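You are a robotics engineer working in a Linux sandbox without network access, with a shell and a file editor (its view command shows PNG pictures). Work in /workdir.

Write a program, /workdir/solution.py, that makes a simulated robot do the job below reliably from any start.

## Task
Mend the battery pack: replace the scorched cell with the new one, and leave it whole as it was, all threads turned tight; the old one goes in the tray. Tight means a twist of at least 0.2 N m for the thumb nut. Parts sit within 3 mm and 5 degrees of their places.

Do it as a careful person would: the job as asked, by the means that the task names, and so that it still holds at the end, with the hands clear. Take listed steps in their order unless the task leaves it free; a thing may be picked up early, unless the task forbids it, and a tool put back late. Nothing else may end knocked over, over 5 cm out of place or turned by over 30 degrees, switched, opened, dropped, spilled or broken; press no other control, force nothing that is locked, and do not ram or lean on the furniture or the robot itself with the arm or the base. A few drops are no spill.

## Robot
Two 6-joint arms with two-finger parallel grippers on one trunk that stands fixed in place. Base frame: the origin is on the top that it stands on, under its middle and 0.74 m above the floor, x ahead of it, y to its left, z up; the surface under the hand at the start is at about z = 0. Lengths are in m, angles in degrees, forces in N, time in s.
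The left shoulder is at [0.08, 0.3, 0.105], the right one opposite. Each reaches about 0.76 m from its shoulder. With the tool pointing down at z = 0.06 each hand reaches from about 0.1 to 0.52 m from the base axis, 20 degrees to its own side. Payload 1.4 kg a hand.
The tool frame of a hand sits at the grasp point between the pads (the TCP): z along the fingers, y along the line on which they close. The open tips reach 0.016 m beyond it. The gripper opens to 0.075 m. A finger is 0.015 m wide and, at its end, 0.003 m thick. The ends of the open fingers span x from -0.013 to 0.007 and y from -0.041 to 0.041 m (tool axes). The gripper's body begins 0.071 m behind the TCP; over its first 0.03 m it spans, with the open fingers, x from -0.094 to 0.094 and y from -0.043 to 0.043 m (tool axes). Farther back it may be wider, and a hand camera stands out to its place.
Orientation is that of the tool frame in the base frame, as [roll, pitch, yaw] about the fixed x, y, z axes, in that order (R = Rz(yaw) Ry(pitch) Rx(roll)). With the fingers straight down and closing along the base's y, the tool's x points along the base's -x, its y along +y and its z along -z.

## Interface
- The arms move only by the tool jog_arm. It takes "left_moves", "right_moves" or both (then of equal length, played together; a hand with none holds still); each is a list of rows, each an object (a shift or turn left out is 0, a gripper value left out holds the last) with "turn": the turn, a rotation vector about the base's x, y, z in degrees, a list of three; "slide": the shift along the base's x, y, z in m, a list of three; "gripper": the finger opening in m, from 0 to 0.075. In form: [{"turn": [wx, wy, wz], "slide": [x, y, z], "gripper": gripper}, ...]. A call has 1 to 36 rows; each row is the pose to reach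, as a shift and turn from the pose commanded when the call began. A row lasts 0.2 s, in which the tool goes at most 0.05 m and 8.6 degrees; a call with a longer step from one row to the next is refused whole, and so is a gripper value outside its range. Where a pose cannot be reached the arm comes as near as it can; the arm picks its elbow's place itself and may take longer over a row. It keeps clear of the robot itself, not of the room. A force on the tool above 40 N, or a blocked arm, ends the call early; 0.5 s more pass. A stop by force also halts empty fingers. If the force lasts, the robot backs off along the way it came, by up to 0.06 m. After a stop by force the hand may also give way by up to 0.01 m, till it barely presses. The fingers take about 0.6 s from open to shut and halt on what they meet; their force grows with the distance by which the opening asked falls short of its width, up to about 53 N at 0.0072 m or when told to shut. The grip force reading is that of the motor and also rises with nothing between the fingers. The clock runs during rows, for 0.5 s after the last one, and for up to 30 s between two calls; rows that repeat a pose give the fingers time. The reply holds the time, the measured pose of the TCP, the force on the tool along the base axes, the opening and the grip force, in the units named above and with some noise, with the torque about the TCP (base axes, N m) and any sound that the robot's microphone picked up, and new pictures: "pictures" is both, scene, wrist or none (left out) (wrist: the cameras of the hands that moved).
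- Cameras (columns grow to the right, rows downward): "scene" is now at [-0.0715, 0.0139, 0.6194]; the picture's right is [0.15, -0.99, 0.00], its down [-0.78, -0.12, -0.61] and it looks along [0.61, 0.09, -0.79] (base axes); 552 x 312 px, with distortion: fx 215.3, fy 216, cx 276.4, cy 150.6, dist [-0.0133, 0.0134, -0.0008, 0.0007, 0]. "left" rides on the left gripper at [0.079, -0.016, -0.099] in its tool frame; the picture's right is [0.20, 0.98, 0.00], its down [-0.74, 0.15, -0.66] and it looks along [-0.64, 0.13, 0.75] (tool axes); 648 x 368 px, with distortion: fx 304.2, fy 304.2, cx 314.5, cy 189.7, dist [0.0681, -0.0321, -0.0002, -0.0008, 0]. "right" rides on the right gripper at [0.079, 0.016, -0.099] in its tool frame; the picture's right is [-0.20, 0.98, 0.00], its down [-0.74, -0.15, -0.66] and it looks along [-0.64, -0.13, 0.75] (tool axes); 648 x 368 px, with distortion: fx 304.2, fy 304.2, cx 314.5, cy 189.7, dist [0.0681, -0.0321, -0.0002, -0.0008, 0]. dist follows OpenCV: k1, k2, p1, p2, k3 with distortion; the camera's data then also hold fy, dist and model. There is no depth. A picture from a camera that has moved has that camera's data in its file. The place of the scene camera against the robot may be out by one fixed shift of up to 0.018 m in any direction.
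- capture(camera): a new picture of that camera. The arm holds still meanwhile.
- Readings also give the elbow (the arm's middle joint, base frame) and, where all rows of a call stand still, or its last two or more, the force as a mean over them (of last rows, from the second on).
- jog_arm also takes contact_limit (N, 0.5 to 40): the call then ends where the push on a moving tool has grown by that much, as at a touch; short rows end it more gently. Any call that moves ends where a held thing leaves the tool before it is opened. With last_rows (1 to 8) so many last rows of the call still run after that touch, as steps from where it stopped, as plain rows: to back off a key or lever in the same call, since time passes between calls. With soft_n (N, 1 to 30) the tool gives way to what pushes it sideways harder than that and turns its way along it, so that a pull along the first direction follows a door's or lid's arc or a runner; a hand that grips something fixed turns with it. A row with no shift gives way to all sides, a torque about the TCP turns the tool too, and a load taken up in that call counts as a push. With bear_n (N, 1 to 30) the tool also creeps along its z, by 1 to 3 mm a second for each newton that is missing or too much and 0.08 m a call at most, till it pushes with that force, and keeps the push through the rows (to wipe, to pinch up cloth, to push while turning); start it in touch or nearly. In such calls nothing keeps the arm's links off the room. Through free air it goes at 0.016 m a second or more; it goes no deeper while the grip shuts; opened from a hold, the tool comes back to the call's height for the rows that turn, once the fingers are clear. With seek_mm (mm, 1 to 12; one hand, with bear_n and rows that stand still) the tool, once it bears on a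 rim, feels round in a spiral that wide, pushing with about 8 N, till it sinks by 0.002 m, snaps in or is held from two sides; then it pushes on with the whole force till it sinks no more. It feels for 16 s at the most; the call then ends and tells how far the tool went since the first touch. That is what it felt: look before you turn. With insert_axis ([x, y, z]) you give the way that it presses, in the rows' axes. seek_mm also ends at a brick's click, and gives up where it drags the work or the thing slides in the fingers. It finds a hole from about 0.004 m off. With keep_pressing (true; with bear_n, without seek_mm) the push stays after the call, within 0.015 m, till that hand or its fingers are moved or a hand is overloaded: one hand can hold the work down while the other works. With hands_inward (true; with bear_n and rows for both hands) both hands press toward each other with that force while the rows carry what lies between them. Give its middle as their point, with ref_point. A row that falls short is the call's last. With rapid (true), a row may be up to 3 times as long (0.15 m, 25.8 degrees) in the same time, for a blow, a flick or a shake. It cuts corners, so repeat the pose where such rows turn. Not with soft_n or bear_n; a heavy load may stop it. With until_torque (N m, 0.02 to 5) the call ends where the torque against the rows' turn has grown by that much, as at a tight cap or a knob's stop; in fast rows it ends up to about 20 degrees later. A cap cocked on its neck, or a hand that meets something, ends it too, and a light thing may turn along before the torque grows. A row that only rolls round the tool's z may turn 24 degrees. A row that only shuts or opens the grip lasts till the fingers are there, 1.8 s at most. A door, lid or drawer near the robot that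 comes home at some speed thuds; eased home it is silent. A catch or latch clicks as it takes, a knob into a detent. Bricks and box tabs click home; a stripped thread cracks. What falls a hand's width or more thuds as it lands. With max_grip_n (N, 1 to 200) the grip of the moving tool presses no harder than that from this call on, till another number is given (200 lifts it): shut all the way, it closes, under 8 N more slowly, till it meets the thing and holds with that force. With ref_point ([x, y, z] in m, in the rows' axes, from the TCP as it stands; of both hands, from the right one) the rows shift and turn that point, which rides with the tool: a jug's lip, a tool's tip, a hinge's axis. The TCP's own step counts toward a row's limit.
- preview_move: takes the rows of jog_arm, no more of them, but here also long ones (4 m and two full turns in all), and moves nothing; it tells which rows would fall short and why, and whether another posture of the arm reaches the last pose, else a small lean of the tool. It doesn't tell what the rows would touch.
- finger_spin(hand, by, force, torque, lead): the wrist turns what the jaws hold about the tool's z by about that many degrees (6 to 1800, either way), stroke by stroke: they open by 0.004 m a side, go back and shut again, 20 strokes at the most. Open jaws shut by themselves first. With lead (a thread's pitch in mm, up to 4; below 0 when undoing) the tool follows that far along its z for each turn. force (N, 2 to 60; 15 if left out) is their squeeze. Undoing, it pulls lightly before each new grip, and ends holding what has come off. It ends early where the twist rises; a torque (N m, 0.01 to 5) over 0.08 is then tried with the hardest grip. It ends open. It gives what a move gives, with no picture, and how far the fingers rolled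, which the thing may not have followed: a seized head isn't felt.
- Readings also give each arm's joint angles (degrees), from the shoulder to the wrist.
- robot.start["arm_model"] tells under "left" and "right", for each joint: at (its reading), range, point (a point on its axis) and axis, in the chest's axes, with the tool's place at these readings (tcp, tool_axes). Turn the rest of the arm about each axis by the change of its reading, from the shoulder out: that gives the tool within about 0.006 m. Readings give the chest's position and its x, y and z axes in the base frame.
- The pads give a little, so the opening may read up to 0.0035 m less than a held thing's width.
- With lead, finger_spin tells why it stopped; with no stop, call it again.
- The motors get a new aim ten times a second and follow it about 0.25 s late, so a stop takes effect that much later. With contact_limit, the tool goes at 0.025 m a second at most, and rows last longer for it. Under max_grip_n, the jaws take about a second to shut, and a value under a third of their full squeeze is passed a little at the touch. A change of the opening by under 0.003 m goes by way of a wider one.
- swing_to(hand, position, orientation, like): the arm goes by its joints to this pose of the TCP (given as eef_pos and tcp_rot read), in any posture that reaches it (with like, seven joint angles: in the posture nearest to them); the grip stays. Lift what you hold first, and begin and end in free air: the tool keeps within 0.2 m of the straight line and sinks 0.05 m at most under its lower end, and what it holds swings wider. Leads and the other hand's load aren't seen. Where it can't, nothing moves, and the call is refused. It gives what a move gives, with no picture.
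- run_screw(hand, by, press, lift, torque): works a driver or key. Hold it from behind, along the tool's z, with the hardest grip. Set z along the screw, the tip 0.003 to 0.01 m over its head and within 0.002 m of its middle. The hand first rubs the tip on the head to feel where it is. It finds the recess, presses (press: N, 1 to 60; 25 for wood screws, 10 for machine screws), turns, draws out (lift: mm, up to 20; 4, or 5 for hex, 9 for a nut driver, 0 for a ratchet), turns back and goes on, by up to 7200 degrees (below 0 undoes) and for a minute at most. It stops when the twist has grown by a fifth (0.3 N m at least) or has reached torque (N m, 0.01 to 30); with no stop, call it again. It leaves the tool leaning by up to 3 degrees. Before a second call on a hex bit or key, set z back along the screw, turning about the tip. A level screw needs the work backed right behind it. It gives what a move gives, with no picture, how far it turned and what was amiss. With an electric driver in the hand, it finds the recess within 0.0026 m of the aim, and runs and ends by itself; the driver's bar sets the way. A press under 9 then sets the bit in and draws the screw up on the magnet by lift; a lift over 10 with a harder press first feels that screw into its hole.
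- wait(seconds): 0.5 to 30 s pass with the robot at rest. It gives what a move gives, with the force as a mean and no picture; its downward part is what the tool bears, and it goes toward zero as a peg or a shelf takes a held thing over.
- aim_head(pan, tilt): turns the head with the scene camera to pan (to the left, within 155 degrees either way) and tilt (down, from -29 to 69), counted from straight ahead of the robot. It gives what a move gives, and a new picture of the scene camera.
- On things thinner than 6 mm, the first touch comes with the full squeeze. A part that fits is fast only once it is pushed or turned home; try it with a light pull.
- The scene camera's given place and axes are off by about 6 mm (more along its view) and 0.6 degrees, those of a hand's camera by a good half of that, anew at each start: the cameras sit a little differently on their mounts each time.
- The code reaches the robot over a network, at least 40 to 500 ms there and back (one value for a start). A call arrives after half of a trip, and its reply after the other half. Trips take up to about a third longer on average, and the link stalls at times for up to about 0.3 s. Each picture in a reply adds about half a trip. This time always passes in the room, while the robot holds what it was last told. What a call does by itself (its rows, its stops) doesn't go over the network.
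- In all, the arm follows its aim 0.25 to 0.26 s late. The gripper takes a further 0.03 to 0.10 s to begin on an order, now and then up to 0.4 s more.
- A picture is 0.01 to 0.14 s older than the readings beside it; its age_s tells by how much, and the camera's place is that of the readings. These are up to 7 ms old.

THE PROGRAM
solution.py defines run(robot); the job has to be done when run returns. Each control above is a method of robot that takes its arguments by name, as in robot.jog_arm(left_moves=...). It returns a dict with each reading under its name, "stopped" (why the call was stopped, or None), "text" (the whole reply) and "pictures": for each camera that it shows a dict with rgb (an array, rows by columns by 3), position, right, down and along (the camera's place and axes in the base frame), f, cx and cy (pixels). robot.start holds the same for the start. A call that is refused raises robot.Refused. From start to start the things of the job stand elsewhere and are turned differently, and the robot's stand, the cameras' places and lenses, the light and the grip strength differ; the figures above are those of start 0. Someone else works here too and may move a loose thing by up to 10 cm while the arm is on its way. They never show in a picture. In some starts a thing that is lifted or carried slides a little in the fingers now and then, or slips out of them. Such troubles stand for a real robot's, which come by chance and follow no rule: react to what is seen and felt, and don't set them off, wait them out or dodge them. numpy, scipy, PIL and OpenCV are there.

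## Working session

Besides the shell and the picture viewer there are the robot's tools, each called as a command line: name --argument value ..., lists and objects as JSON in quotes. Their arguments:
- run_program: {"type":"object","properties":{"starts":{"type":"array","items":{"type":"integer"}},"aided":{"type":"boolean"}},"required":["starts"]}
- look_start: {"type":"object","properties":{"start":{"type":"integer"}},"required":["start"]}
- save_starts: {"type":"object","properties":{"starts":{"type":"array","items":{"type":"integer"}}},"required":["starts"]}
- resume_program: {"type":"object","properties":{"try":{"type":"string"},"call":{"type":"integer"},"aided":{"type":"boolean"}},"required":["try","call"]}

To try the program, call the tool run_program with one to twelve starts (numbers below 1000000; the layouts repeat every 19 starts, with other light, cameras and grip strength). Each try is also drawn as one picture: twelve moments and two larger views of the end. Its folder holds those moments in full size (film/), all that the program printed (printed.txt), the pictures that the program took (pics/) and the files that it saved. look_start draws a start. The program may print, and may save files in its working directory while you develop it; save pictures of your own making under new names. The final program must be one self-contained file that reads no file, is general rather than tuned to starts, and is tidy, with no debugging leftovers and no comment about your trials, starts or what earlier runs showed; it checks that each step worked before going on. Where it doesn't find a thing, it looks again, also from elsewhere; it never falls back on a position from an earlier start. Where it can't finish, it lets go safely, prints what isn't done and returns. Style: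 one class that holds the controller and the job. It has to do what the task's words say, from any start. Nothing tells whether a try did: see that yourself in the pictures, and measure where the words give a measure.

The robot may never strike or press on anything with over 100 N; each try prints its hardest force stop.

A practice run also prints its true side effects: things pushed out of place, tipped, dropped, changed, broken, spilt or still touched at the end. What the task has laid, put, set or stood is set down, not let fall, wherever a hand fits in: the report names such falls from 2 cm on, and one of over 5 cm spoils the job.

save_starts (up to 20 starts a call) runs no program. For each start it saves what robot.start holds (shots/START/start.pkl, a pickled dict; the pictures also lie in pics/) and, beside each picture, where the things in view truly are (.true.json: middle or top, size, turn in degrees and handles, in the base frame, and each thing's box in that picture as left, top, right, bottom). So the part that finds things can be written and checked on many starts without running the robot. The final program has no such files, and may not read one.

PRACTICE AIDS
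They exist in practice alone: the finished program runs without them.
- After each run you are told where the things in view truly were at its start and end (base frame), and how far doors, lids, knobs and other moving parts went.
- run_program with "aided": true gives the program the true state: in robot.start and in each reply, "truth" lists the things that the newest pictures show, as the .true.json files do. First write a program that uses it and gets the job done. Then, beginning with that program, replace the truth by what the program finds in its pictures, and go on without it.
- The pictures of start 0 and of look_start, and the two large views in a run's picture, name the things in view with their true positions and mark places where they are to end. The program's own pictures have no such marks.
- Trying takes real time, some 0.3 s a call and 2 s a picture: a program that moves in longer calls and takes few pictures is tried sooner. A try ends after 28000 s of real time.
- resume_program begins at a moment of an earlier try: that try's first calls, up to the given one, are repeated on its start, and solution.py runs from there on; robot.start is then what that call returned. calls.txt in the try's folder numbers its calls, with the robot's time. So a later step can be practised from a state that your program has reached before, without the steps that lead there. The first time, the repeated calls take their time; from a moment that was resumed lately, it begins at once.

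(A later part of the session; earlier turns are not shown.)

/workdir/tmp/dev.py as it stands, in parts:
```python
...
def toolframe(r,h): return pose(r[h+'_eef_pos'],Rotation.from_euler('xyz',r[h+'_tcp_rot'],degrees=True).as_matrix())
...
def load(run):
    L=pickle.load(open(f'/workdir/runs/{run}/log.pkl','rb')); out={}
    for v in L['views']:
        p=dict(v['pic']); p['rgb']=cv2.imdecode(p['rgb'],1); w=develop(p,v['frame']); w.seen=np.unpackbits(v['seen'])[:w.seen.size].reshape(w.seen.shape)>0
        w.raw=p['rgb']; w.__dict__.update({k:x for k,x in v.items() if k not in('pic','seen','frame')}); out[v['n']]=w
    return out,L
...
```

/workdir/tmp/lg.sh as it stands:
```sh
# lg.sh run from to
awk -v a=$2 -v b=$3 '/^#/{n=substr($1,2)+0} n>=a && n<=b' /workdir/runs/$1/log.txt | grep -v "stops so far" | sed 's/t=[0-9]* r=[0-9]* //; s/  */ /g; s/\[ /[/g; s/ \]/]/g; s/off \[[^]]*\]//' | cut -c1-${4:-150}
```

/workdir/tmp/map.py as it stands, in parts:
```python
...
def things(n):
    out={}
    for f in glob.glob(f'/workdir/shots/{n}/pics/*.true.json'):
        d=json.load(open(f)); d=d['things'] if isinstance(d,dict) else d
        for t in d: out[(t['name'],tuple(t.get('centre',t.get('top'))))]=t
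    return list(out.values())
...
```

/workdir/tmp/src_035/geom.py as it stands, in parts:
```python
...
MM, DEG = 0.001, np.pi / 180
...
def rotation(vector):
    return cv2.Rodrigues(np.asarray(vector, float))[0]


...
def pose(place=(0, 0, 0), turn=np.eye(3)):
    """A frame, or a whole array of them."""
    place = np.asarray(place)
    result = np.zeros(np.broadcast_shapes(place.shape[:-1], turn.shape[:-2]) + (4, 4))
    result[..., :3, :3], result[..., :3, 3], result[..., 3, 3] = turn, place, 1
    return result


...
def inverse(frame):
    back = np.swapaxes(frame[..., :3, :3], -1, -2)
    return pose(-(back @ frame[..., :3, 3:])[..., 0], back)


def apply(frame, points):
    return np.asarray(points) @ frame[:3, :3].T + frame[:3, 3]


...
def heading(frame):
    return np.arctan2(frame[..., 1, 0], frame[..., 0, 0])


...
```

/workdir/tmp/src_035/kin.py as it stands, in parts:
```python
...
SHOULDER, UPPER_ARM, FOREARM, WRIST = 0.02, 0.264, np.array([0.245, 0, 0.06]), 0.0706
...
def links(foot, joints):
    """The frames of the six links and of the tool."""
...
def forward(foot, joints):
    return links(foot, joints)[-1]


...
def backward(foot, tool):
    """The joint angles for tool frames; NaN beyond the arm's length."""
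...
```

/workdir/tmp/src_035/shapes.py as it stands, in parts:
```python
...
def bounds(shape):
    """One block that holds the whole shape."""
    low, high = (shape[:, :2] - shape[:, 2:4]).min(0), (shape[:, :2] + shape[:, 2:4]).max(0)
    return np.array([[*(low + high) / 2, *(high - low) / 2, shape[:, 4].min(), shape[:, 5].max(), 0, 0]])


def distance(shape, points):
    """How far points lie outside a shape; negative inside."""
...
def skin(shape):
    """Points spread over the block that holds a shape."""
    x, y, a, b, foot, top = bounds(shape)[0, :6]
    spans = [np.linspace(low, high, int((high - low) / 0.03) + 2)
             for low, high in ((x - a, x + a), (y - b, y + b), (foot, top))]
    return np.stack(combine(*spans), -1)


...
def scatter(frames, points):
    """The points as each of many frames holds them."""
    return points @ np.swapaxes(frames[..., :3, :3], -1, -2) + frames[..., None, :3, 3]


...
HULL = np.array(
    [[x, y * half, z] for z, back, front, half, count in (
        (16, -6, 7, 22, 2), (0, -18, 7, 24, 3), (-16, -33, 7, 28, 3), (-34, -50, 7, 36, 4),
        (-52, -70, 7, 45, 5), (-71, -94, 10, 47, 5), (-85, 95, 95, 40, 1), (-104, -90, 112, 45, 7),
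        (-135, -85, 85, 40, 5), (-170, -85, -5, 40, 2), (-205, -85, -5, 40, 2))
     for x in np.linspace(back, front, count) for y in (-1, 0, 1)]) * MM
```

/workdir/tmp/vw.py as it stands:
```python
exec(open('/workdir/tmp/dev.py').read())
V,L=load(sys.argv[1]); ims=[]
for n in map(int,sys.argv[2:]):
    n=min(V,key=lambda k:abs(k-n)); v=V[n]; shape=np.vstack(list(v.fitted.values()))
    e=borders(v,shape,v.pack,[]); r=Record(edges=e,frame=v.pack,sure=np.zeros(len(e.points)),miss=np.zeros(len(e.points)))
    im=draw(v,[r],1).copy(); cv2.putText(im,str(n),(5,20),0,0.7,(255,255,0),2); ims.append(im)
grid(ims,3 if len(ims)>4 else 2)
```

```bash
cd /workdir; for r in runs/035_start*; do echo -n "$r: "; awk '/MARK/{if(n!="")printf "%s=%d ",n,c; n="";c=0; if($0~/MARK fit_/)n=$5 $6} /touch/{c++}' $r/log.txt; echo; done; bash tmp/lg.sh 035_start41 273 300 120 | grep -v "^#[0-9]* move" | head -12; ls runs | sed 's/_.*//' | uniq -c | tail -16 | tr '\n' ' '
```

```text
runs/035_start38: fit_new_cell=3 fit_lid=5 fit_nut0=3 fit_nut1=3 
runs/035_start39: fit_new_cell=5 fit_lid=15 fit_nut0=4 fit_nut1=3 
runs/035_start40: fit_new_cell=3 fit_lid=3 fit_nut0=3 fit_nut1=3 
runs/035_start41: fit_new_cell=3 fit_lid=21 fit_nut0=3 fit_nut1=3 
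runs/035_start42: 
runs/035_start43: fit_new_cell=3 fit_lid=3 fit_nut0=0 
runs/035_start44: fit_new_cell=3 fit_lid=3 fit_nut0=11 fit_nut1=3 
runs/035_start45: fit_new_cell=3 fit_lid=3 fit_nut0=3 fit_nut1=3 
runs/035_start46: fit_new_cell=3 fit_lid=3 fit_nut0=3 fit_nut1=9 
runs/035_start47: fit_new_cell=3 fit_lid=3 fit_nut0=3 fit_nut1=3 
runs/035_start48: fit_new_cell=3 fit_lid=3 fit_nut0=3 fit_nut1=3 
runs/035_start49: fit_new_cell=0 
#273 in hand lid 0.90 334 [0.1 0.1 -0.3 0. 0.1 0.1] [20.7 0.4 17.1]
#273 pack 0.71 55 [-0.6 -0.3 -0. -0. 0. 0.3]  at [307. -269.3] -42.2
#276 touch [322. -283.3 102.8] miss [0.8 -1.5 -0.2 -0.5 0. -0.1] F [-1.7, 0.6, -1.6]
#277 touch [321.3 -281.8 72.8] miss [-1.2 -0.6 -7.2 -0.5 0.7 -0.2] F [1.0, -1.5, 3.3]
#278 touch [322.5 -281.2 79.] miss [-0.2 0.5 -1.2 -0.1 0.1 0.1] F [3.0, -0.5, 0.2]
#279 grip 0.039 tool [322.6 -281.5 80.2] F [-0.7, 0.6, -0.3] [-0.05, 0.02, -0.04] gap 0.0385 0.0
#280 MARK fit_nut 0
#281 travel to [360. -140. 52.] [22. 24. 92. 66. 1. 47.] room 18 miss [-1.8 -0.8 -2.4 -0.6 0.2 0.]
#282 sight nut 0 True 0.82 108 [4.4 -2.2 -0.5 0.1 0. -0.] at [364.4 -142.2 -0.5]
#284 refine nut 0 0.86 130 [-0.7 1.8 0.2 -0.1 0. 0.]
#287 grip 0.000 tool [365.6 -141.1 23.] F [-0.5, -1.4, 0.9] [-0.02, 0.01, 0.01] gap 0.0235 32.8
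#288 travel to [246. -212. 130.] [36. -8. 112. 80. 0. -66.] room 13 miss [0.4 0.1 0.5 0.6 0.3 0.2]
      1 023       1 024       1 025       1 026       4 027       1 028       1 029       6 030       4 031       2 032       4 033       6 034      12 035       1 036       1 037       1 038 
```

```bash
cd /workdir; grep -h survey runs/035_start39/log.txt runs/035_start38/log.txt | cut -c1-260; cat > tmp/t2.py <<'E'
exec(open('/workdir/tmp/dev.py').read())
run,name=sys.argv[1:3]
V,L=load(run); side=list(V.values())[-1].side
prev=None; rows=[]
for n,c,k,r in L['log']:
    if c=='jog_arm' and prev is not None:
        vs=[m for m in V if m<=n]; v=V[max(vs)]
        if name not in v.things: continue
        th=v.things[name]; t0=toolframe(prev,side); foot=np.array([0.06,0.3 if side=='left' else -0.3,0.105])
        tools=[pose(t0[:3,3]+m['slide'],rotation(np.radians(m['turn']))@t0[:3,:3]) for m in k[side+'_moves']]
        q=backward(foot,np.array(tools))+v.offsets; tools=forward(foot+v.shift,q)
        pts=HULL if v.held is None else np.vstack([HULL,apply(v.held.frame,skin(v.held.shape))])
        sh=th.shape if name=='tray' else bounds(th.shape)
        d=distance(sh,apply(inverse(th.frame),scatter(tools,pts))).min()
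        fa=distance(sh,apply(inverse(th.frame),scatter(links(foot,q)[2],np.outer([0,.5,1],FOREARM)))).min()
        rows.append((round(d*1000),round(fa*1000),n))
    if side+'_eef_pos' in r: prev=r
print(sorted(rows)[:12]); print('forearm',sorted(rows,key=lambda r:r[1])[:3])
last=None
for n,v in V.items():
    if name in v.things:
        f=v.things[name].frame; s=(f[:3,3]*1000).round().tolist(),round(heading(f)/DEG)
        if s!=last: print(n,s); last=s
E
python3 tmp/t2.py 035_start39 leaflet; python3 tmp/t2.py 035_start38 tray; ls runs/035_start39 runs/035_start39/film
```

```text
#1 t=0 r=26 survey tray 0.81 (540,296 y45) pack 0.56 (242,78 y-132) holder 0.67 (489,456 y45) leaflet 0.67 (294,25 y-140) new cell 0.66 (383,204 y6)
#5 t=9 r=137 survey tray 0.81 (540,296 y45) pack 0.56 (242,78 y-132) holder 0.67 (489,456 y45) leaflet 0.67 (294,25 y-140) new cell 0.66 (383,204 y6)
#1 t=0 r=27 survey tray 0.92 (428,222 y20) pack 0.57 (366,-9 y-120) holder 0.77 (581,372 y48) leaflet 0.65 (538,14 y-142) new cell 0.56 (484,382 y-9)
#5 t=9 r=132 survey tray 0.92 (428,222 y20) pack 0.57 (366,-9 y-120) holder 0.86 (578,379 y45) leaflet 0.65 (538,14 y-142) new cell 0.56 (484,382 y-9)
[(-2, 128, 378), (-2, 129, 369), (-2, 129, 372), (-2, 129, 375), (-2, 130, 366), (-2, 131, 357), (-2, 131, 360), (-2, 131, 363), (-2, 132, 354), (1, 156, 539), (5, 208, 276), (6, 161, 527)]
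forearm [(-2, 128, 378), (-2, 129, 369), (-2, 129, 372)]
2 ([295.0, 25.0, 0.0], -140)
7 ([309.0, 11.0, 0.0], -140)
[(-2, 275, 159), (1, 282, 161), (1, 283, 160), (12, 274, 396), (12, 274, 408), (13, 270, 384), (14, 325, 163), (15, 275, 365), (19, 276, 353), (20, 267, 327), (20, 301, 162), (27, 266, 211)]
forearm [(41, 234, 215), (48, 238, 30), (45, 239, 216)]
2 ([429.0, 223.0, 0.0], 21)
7 ([418.0, 205.0, 0.0], 21)
158 ([417.0, 209.0, -3.0], 18)
runs/035_start39:
calls.txt
film
film.png
log.pkl
log.txt
pics
printed.txt
solution.py

runs/035_start39/film:
00_0s.png
01_49s.png
02_92s.png
03_166s.png
04_240s.png
05_358s.png
06_509s.png
07_710s.png
08_931s.png
09_1165s.png
10_1366s.png
11_1580s.png
```

```bash
cd /workdir; grep -H "WIDE\|slipped" runs/03[0-5]_start*/log.txt | sed 's/t=[0-9]* r=[0-9]* //; s/  */ /g; s/runs.//; s/.log.txt//' | cut -c1-150 | head -30; echo; grep -H " sight " runs/03[0-5]_start*/log.txt | sed 's/t=[0-9]* r=[0-9]* //; s/  */ /g; s/runs.//; s/.log.txt//; s/\[ /[/g' | awk -F'[][]' '{split($2,a," "); if (a[1]^2+a[2]^2>225) print}' | cut -c1-130 | head; cat > tmp/t3.py <<'E'
exec(open('/workdir/tmp/dev.py').read())
import glob
A=[]
for r in sorted(glob.glob('/workdir/runs/035_start*')):
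    L=pickle.load(open(r+'/log.pkl','rb')); vs=L['views']; m=[]
    for v,w in zip(vs,vs[1:]):
        if abs(v['gap']-0.036)<0.001 and v['held'] is None:
            t=v['frame']@inverse(v['mount']); p=apply(inverse(w['pack']),t[:3,3])*1000
            if p[2]<108: m.append((np.hypot(abs(p[0])-82,p[1]),np.degrees(v['joints'][5])))
    m=np.array(m); print(r[-7:],len(m),np.percentile(m[:,0],[50,90,100]).round(1),np.percentile(abs(m[:,1]),[0,50,100]).round(1))
E
python3 tmp/t3.py
```

```text
035_start38:#184 sight lid WIDE True 0.94 393 [ 1.1 1.7 -2.6 0.5 0.3 -0.2] at [421.1 401.7 -2.6]
035_start39:#162 sight tray WIDE False 0.59 113 [ 0.6 17.4 -3.4 -0.2 0.3 0.2] at [554.7 299.3 -3.4]
035_start39:#164 sight tray WIDE False 0.59 111 [ 3.7 21.2 -2.5 -0.1 -0.1 0.4] at [557.7 303.2 -2.5]
035_start39:#166 sight tray WIDE True 0.63 101 [-1.5 17.1 -3.5 0.3 0. 0.6] at [552.6 299. -3.5]
035_start43:#244 sight nut 0 WIDE True 0.69 46 [-105.5 -62.7 -0.1 -0.1 0. -32. ] at [34.5 37.3 -0.1]
035_start46:#212 sight nut 0 WIDE True 0.85 75 [ 67. -11.2 -0.4 0.1 -0.1 126. ] at [267. 148.8 -0.4]
035_start49:Trying again: the new cell slipped out of the fingers
035_start49:#176 sight new cell WIDE True 0.94 59 [ 53.6 -3.8 -24.8 10. 89.6 4.5] at [ 389.7 -308.9 8.2]

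035_start39:#160 sight tray False 0.50 52 [-18.3 0.3 -2.2 0.2 0. 0.7] at [535.8 282.3 -2.2]
035_start39:#162 sight tray WIDE False 0.59 113 [0.6 17.4 -3.4 -0.2 0.3 0.2] at [554.7 299.3 -3.4]
035_start39:#164 sight tray WIDE False 0.59 111 [3.7 21.2 -2.5 -0.1 -0.1 0.4] at [557.7 303.2 -2.5]
035_start39:#166 sight tray WIDE True 0.63 101 [-1.5 17.1 -3.5 0.3 0. 0.6] at [552.6 299. -3.5]
035_start43:#242 sight nut 0 False 0.19 25 [4. 16.9 -0.1 0. 0. -0. ] at [144. 116.9 -0.1]
035_start43:#244 sight nut 0 WIDE True 0.69 46 [-105.5 -62.7 -0.1 -0.1 0. -32. ] at [34.5 37.3 -0.1]
035_start46:#24 sight new cell True 0.97 73 [-16.9 -3.6 -1.9 -0.2 0. 0. ] at [579.5 238. 30.6]
035_start46:#160 sight tray True 0.69 78 [-20.8 -7.1 -3.4 -0.4 -0.1 8.4] at [393.5 75.8 -3.4]
035_start46:#210 sight nut 0 False 0.12 9 [8.3 -33.8 0.1 0. -0. 0. ] at [208.3 126.2 0.1]
035_start46:#212 sight nut 0 WIDE True 0.85 75 [67. -11.2 -0.4 0.1 -0.1 126. ] at [267. 148.8 -0.4]
start38 36 [1.  1.8 2.9] [109.5 110.  110.4]
start39 36 [0.8 2.  2.8] [109.3 109.9 110.5]
start40 36 [1.  2.  2.6] [109.3 110.  110.5]
start41 36 [1.4 2.8 3.3] [109.6 109.9 110.4]
start42 23 [ 2.5 32.8 50.5] [109.6 110.  110.3]
start43 19 [1.2 2.3 2.7] [109.6 109.9 110.4]
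start44 36 [1.  2.5 3.7] [109.4 110.  110.5]
start45 36 [1.1 1.9 2.7] [109.3 110.  110.5]
start46 36 [1.1 2.  2.7] [109.5 110.  110.4]
start47 36 [0.9 1.8 4. ] [109.3 109.9 110.5]
start48 36 [1.1 2.2 3.4] [109.2 110.  110.4]
start49 18 [1.  3.4 5.4] [109.4 110.  110.5]
```

```bash
cd /workdir; bash tmp/lg.sh 035_start49 162 184 130; grep -n "slip\|left the tool\|thud" runs/*/log.txt runs/*/printed.txt 2>/dev/null | cut -c1-170 | head -20; python3 tmp/vw.py 035_start49 164 174 176 177
```

```text
#162 move [337.1 -29.2 113.2] miss [-0. 0.9 1.1 0.1 -0.2 0.] F [-2.2, -2.8, -2.3]
#162 MARK fit_new_cell
#163 travel to [106. -117. 105.] [88. -20. 124. 76. -2. -94.] room 22 miss [-1.4 0.2 -5.3 -0.3 -0.3 0.2]
#164 sight new cell True 0.80 117 [-1.3 -1. -1.3 0.2 0.3 -0.] at [104.2 -117.7 32.6]
#165 move [104.5 -118.1 77.1] miss [0.2 0.8 2.9 -0. 0. 0.1] F [-0.6, -1.8, -1.4]
#166 refine new cell 0.88 164 [0.1 -0.1 -1. 0.1 -0.3 -0.]
#167 move [104.4 -118.3 66.1] miss [0.6 -2.1 1. 0.1 -0.2 0.] F [0.7, 0.7, -1.0]
#168 move [104.4 -118.3 66.1] miss [0.8 0.7 -1.2 -0.2 -0.1 -0.2] F [0.6, -1.7, 0.4]
#169 grip 0.000 tool [104.4 -118.3 67.1] F [0.3, -1.0, 0.1] [0.0, 0.01, -0.06] gap 0.017 33.9
 !! 171 stopped in row 8 (right hand): the held thing left the tool; the commanded pose is now the measured one ['stopped in row 8
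Trying again: the new cell slipped out of the fingers
#172 grip 0.010 tool [336.3 -304.8 105.3] F [0.6, -0.2, -1.6] [-0.02, -0.03, 0.0] gap 0.0099 0.0
#173 move [336.3 -304.8 145.3] miss [-0.8 -0.4 0.6 0. 0.1 -0.1] F [-1.9, -0.4, -1.6]
#174 sight new cell False 0.30 29 [34.2 -2.3 0. 0.1 -0. -0.] at [370.3 -307.4 33.]
#175 travel to [296. -305. 148.] [0. -7. 104. 73. -2. 3.] room 37 miss [0.7 -1. -1.3 0.2 0. 0.1]
#176 sight new cell WIDE True 0.94 59 [53.6 -3.8 -24.8 10. 89.6 4.5] at [389.7 -308.9 8.2]
Trying again: the hand can't get at the new cell
#177 grip 0.075 tool [294.8 -304.2 149.] F [0.2, -0.3, -0.3] [0.01, 0.03, 0.01] gap 0.0749 0.0
#178 move [294.8 -304.2 189.] miss [1.6 0.8 2. -0. -0.4 0.2] F [-0.4, 0.2, -1.2]
Trying again: the hand can't get at the new cell
#179 grip 0.075 tool [293.2 -305.1 187.] F [-0.7, 0.6, -1.4] [0.0, -0.06, -0.03] gap 0.0749 0.1
#180 move [293.2 -305.1 227.] miss [-2.2 -0.2 -1.4 -0.1 0.2 -0.1] F [0.3, -0.2, -0.3]
Trying again: the hand can't get at the new cell
#181 grip 0.075 tool [295.4 -304.9 228.4] F [0.1, 0.5, -0.6] [0.02, 0.02, 0.01] gap 0.0749 0.1
#182 move [295.4 -304.9 268.4] miss [-1.7 0.5 1.3 -0.1 0. -0.1] F [-0.2, 1.1, -0.2]
#183 grip 0.075 tool [297.1 -305.4 267.2] F [-0.5, 1.2, -1.0] [-0.03, -0.03, -0.01] gap 0.0749 0.1
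#184 move [297.1 -305.4 307.2] miss [2.8 -1.1 -1. -0. -0. -0.1] F [1.6, 0.1, 3.3]
Stopped, as the hand can't get at the new cell. Not done: fit the new cell, fit the spacer and board, fit the first nut, run the f
#184 MARK end
runs/035_start42/log.txt:111:   !! 136 stopped in row 4 (right hand): the held thing left the tool; the commanded pose is now the measured one ['stopped in row 4 (right h
runs/035_start49/log.txt:143:   !! 171 stopped in row 8 (right hand): the held thing left the tool; the commanded pose is now the measured one ['stopped in row 8 (right h
runs/035_start49/log.txt:144:Trying again: the new cell slipped out of the fingers
runs/009_start10/printed.txt:57:   !! 60 stopped in row 2 (right hand): the held thing left the tool; the commanded pose is now the measured one ['stopped in row 2 (right
runs/009_start16/printed.txt:63:   !! 47 stopped in row 6 (right hand): the held thing left the tool; the commanded pose is now the measured one ['stopped in row 6 (right
runs/014_start1/printed.txt:32:   !! 27 stopped in row 8 (left hand): the held thing left the tool; the commanded pose is now the measured one ['stopped in row 8 (left ha
runs/014_start1/printed.txt:33:Trying again: the new cell slipped out of the fingers
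runs/035_start49/printed.txt:1:Trying again: the new cell slipped out of the fingers | Trying again: the hand can't get at the new cell | Trying again: the hand can't get
```

View /workdir/tmp/m.png

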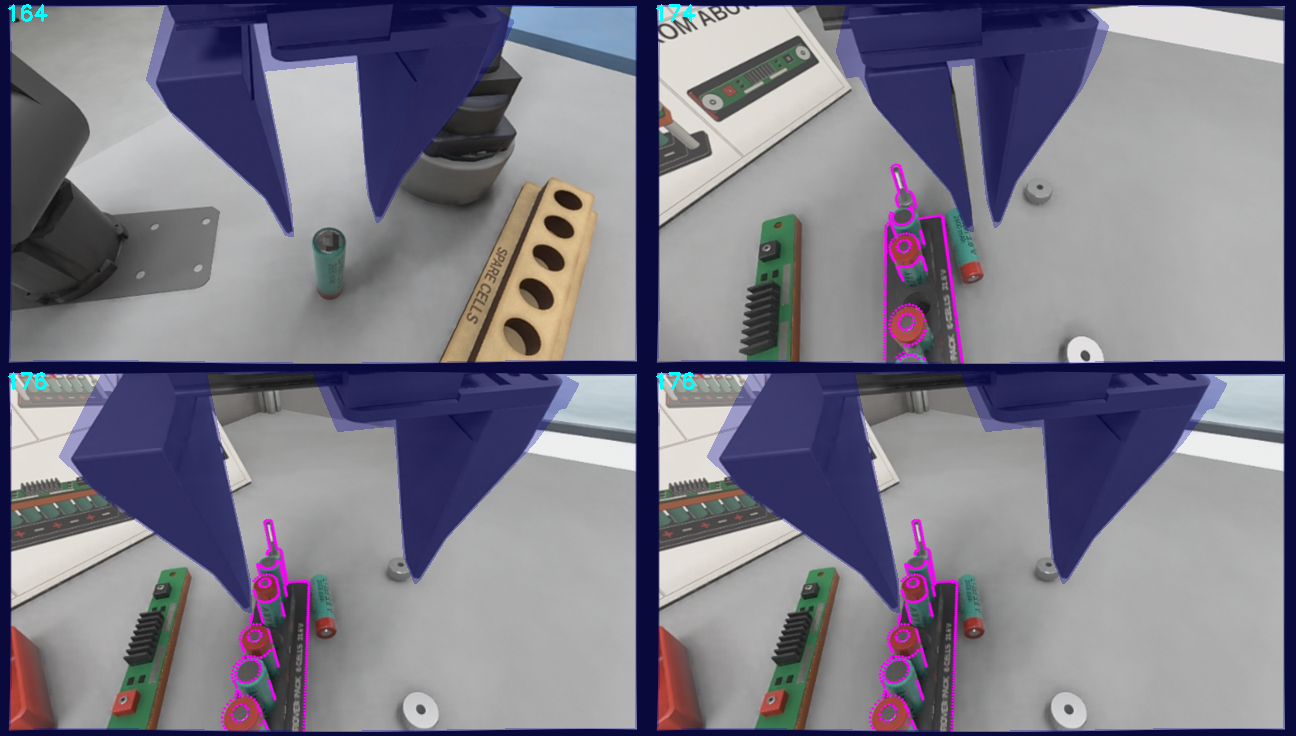

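```bash
cd /workdir; cat tmp/ed1.py; grep -n "def grasp" -A8 src/*.py; grep -n "def swung" -A8 src/*.py; grep -n "def raised" -A6 src/geom.py; grep -n "def nudged" -A6 src/geom.py; cat tmp/allfake.sh; ls tmp/*.py | tr '\n' ' '
```

```text
import re
def sub(f,old,new):
    p=f'/workdir/src/{f}.py'; s=open(p).read(); assert s.count(old)==1,(f,old,s.count(old)); open(p,'w').write(s.replace(old,new))
def method(f,name,new):
    p=f'/workdir/src/{f}.py'; s=open(p).read()
    m=re.search(r'^    def %s\(.*?(?=^    def |^    # ---|\Z)'%name,s,re.S|re.M); assert m,name
    open(p,'w').write(s[:m.start()]+(new.strip('\n')+'\n\n' if new else '')+s[m.end():])
src/kin.py:61:def grasp(height, lean=0.0, yaw=0.0, along=0.0):
src/kin.py-62-    """Tool frames in a thing's frame, the pads' ends at this height; mm and degrees."""
src/kin.py-63-    lean, yaw = np.radians(lean), np.radians(yaw)
src/kin.py-64-    return (shifted(np.asarray(along) * MM, 0, np.asarray(height) * MM) @ downward(yaw, lean)
src/kin.py-65-            @ shifted(-4.5 * MM * np.abs(np.sin(lean)), 0, -13 * MM))
src/geom.py:59:def swung(frame, point, angle):
src/geom.py-60-    """The frame turned about the vertical through a point."""
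src/geom.py-61-    return pose(point) @ turned(Z, angle) @ pose(-point) @ frame
src/geom.py-62-
src/geom.py-63-
src/geom.py-64-def difference(goal, frame):
src/geom.py-65-    """The step that takes frame to goal."""
src/geom.py-66-    return np.r_[goal[:3, 3] - frame[:3, 3], rotvec(goal[:3, :3] @ frame[:3, :3].T)]
src/geom.py-67-
55:def raised(frame, height):
56-    return shifted(z=height) @ frame
57-
58-
59-def swung(frame, point, angle):
60-    """The frame turned about the vertical through a point."""
61-    return pose(point) @ turned(Z, angle) @ pose(-point) @ frame
50:def nudged(frame, step):
51-    """The frame shifted by step[:3] and turned about its own origin by step[3:]."""
52-    return pose(frame[:3, 3] + step[:3], rotation(step[3:]) @ frame[:3, :3])
53-
54-
55-def raised(frame, height):
56-    return shifted(z=height) @ frame
cd /workdir; mkdir -p tmp/fk
seq 0 18 | xargs -P2 -I{} sh -c 'OMP_NUM_THREADS=1 python3 tmp/fake.py {} > tmp/fk/{}.txt 2>&1'
for n in $(seq 0 18); do tail -n1 tmp/fk/$n.txt | grep -v "is mended" | sed "s/^/$n /"; awk -v n=$n '/MARK/{m=$5" "$6} /CLOSE|Trying|Error/{if ($0 !~ /xxxx/) print n,m,$0}' tmp/fk/$n.txt | cut -c1-140 | head -${1:-6}; done
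tmp/a40.py tmp/a41.py tmp/a50.py tmp/a51.py tmp/a52.py tmp/a53.py tmp/a54.py tmp/a55.py tmp/base.py tmp/cases.py tmp/dbg.py tmp/dev.py tmp/devbase4.py tmp/e1.py tmp/e10.py tmp/e11.py tmp/e12.py tmp/e13.py tmp/e14.py tmp/e15.py tmp/e16.py tmp/e17.py tmp/e18.py tmp/e19.py tmp/e2.py tmp/e20.py tmp/e21.py tmp/e22.py tmp/e3.py tmp/e4.py tmp/e5.py tmp/e6.py tmp/e7.py tmp/e8.py tmp/e9.py tmp/ed1.py tmp/ed2.py tmp/ed3.py tmp/ed4.py tmp/fake.py tmp/kin.py tmp/lay.py tmp/map.py tmp/mk.py tmp/mont.py tmp/t1.py tmp/t10.py tmp/t11.py tmp/t12.py tmp/t13.py tmp/t14.py tmp/t2.py tmp/t20.py tmp/t21.py tmp/t22.py tmp/t23.py tmp/t24.py tmp/t3.py tmp/t30.py tmp/t31.py tmp/t32.py tmp/t33.py tmp/t4.py tmp/t5.py tmp/t6.py tmp/t7.py tmp/t8.py tmp/t9.py tmp/tab.py tmp/top.py tmp/tri.py tmp/v1.py tmp/vision_old.py tmp/vw.py 
```

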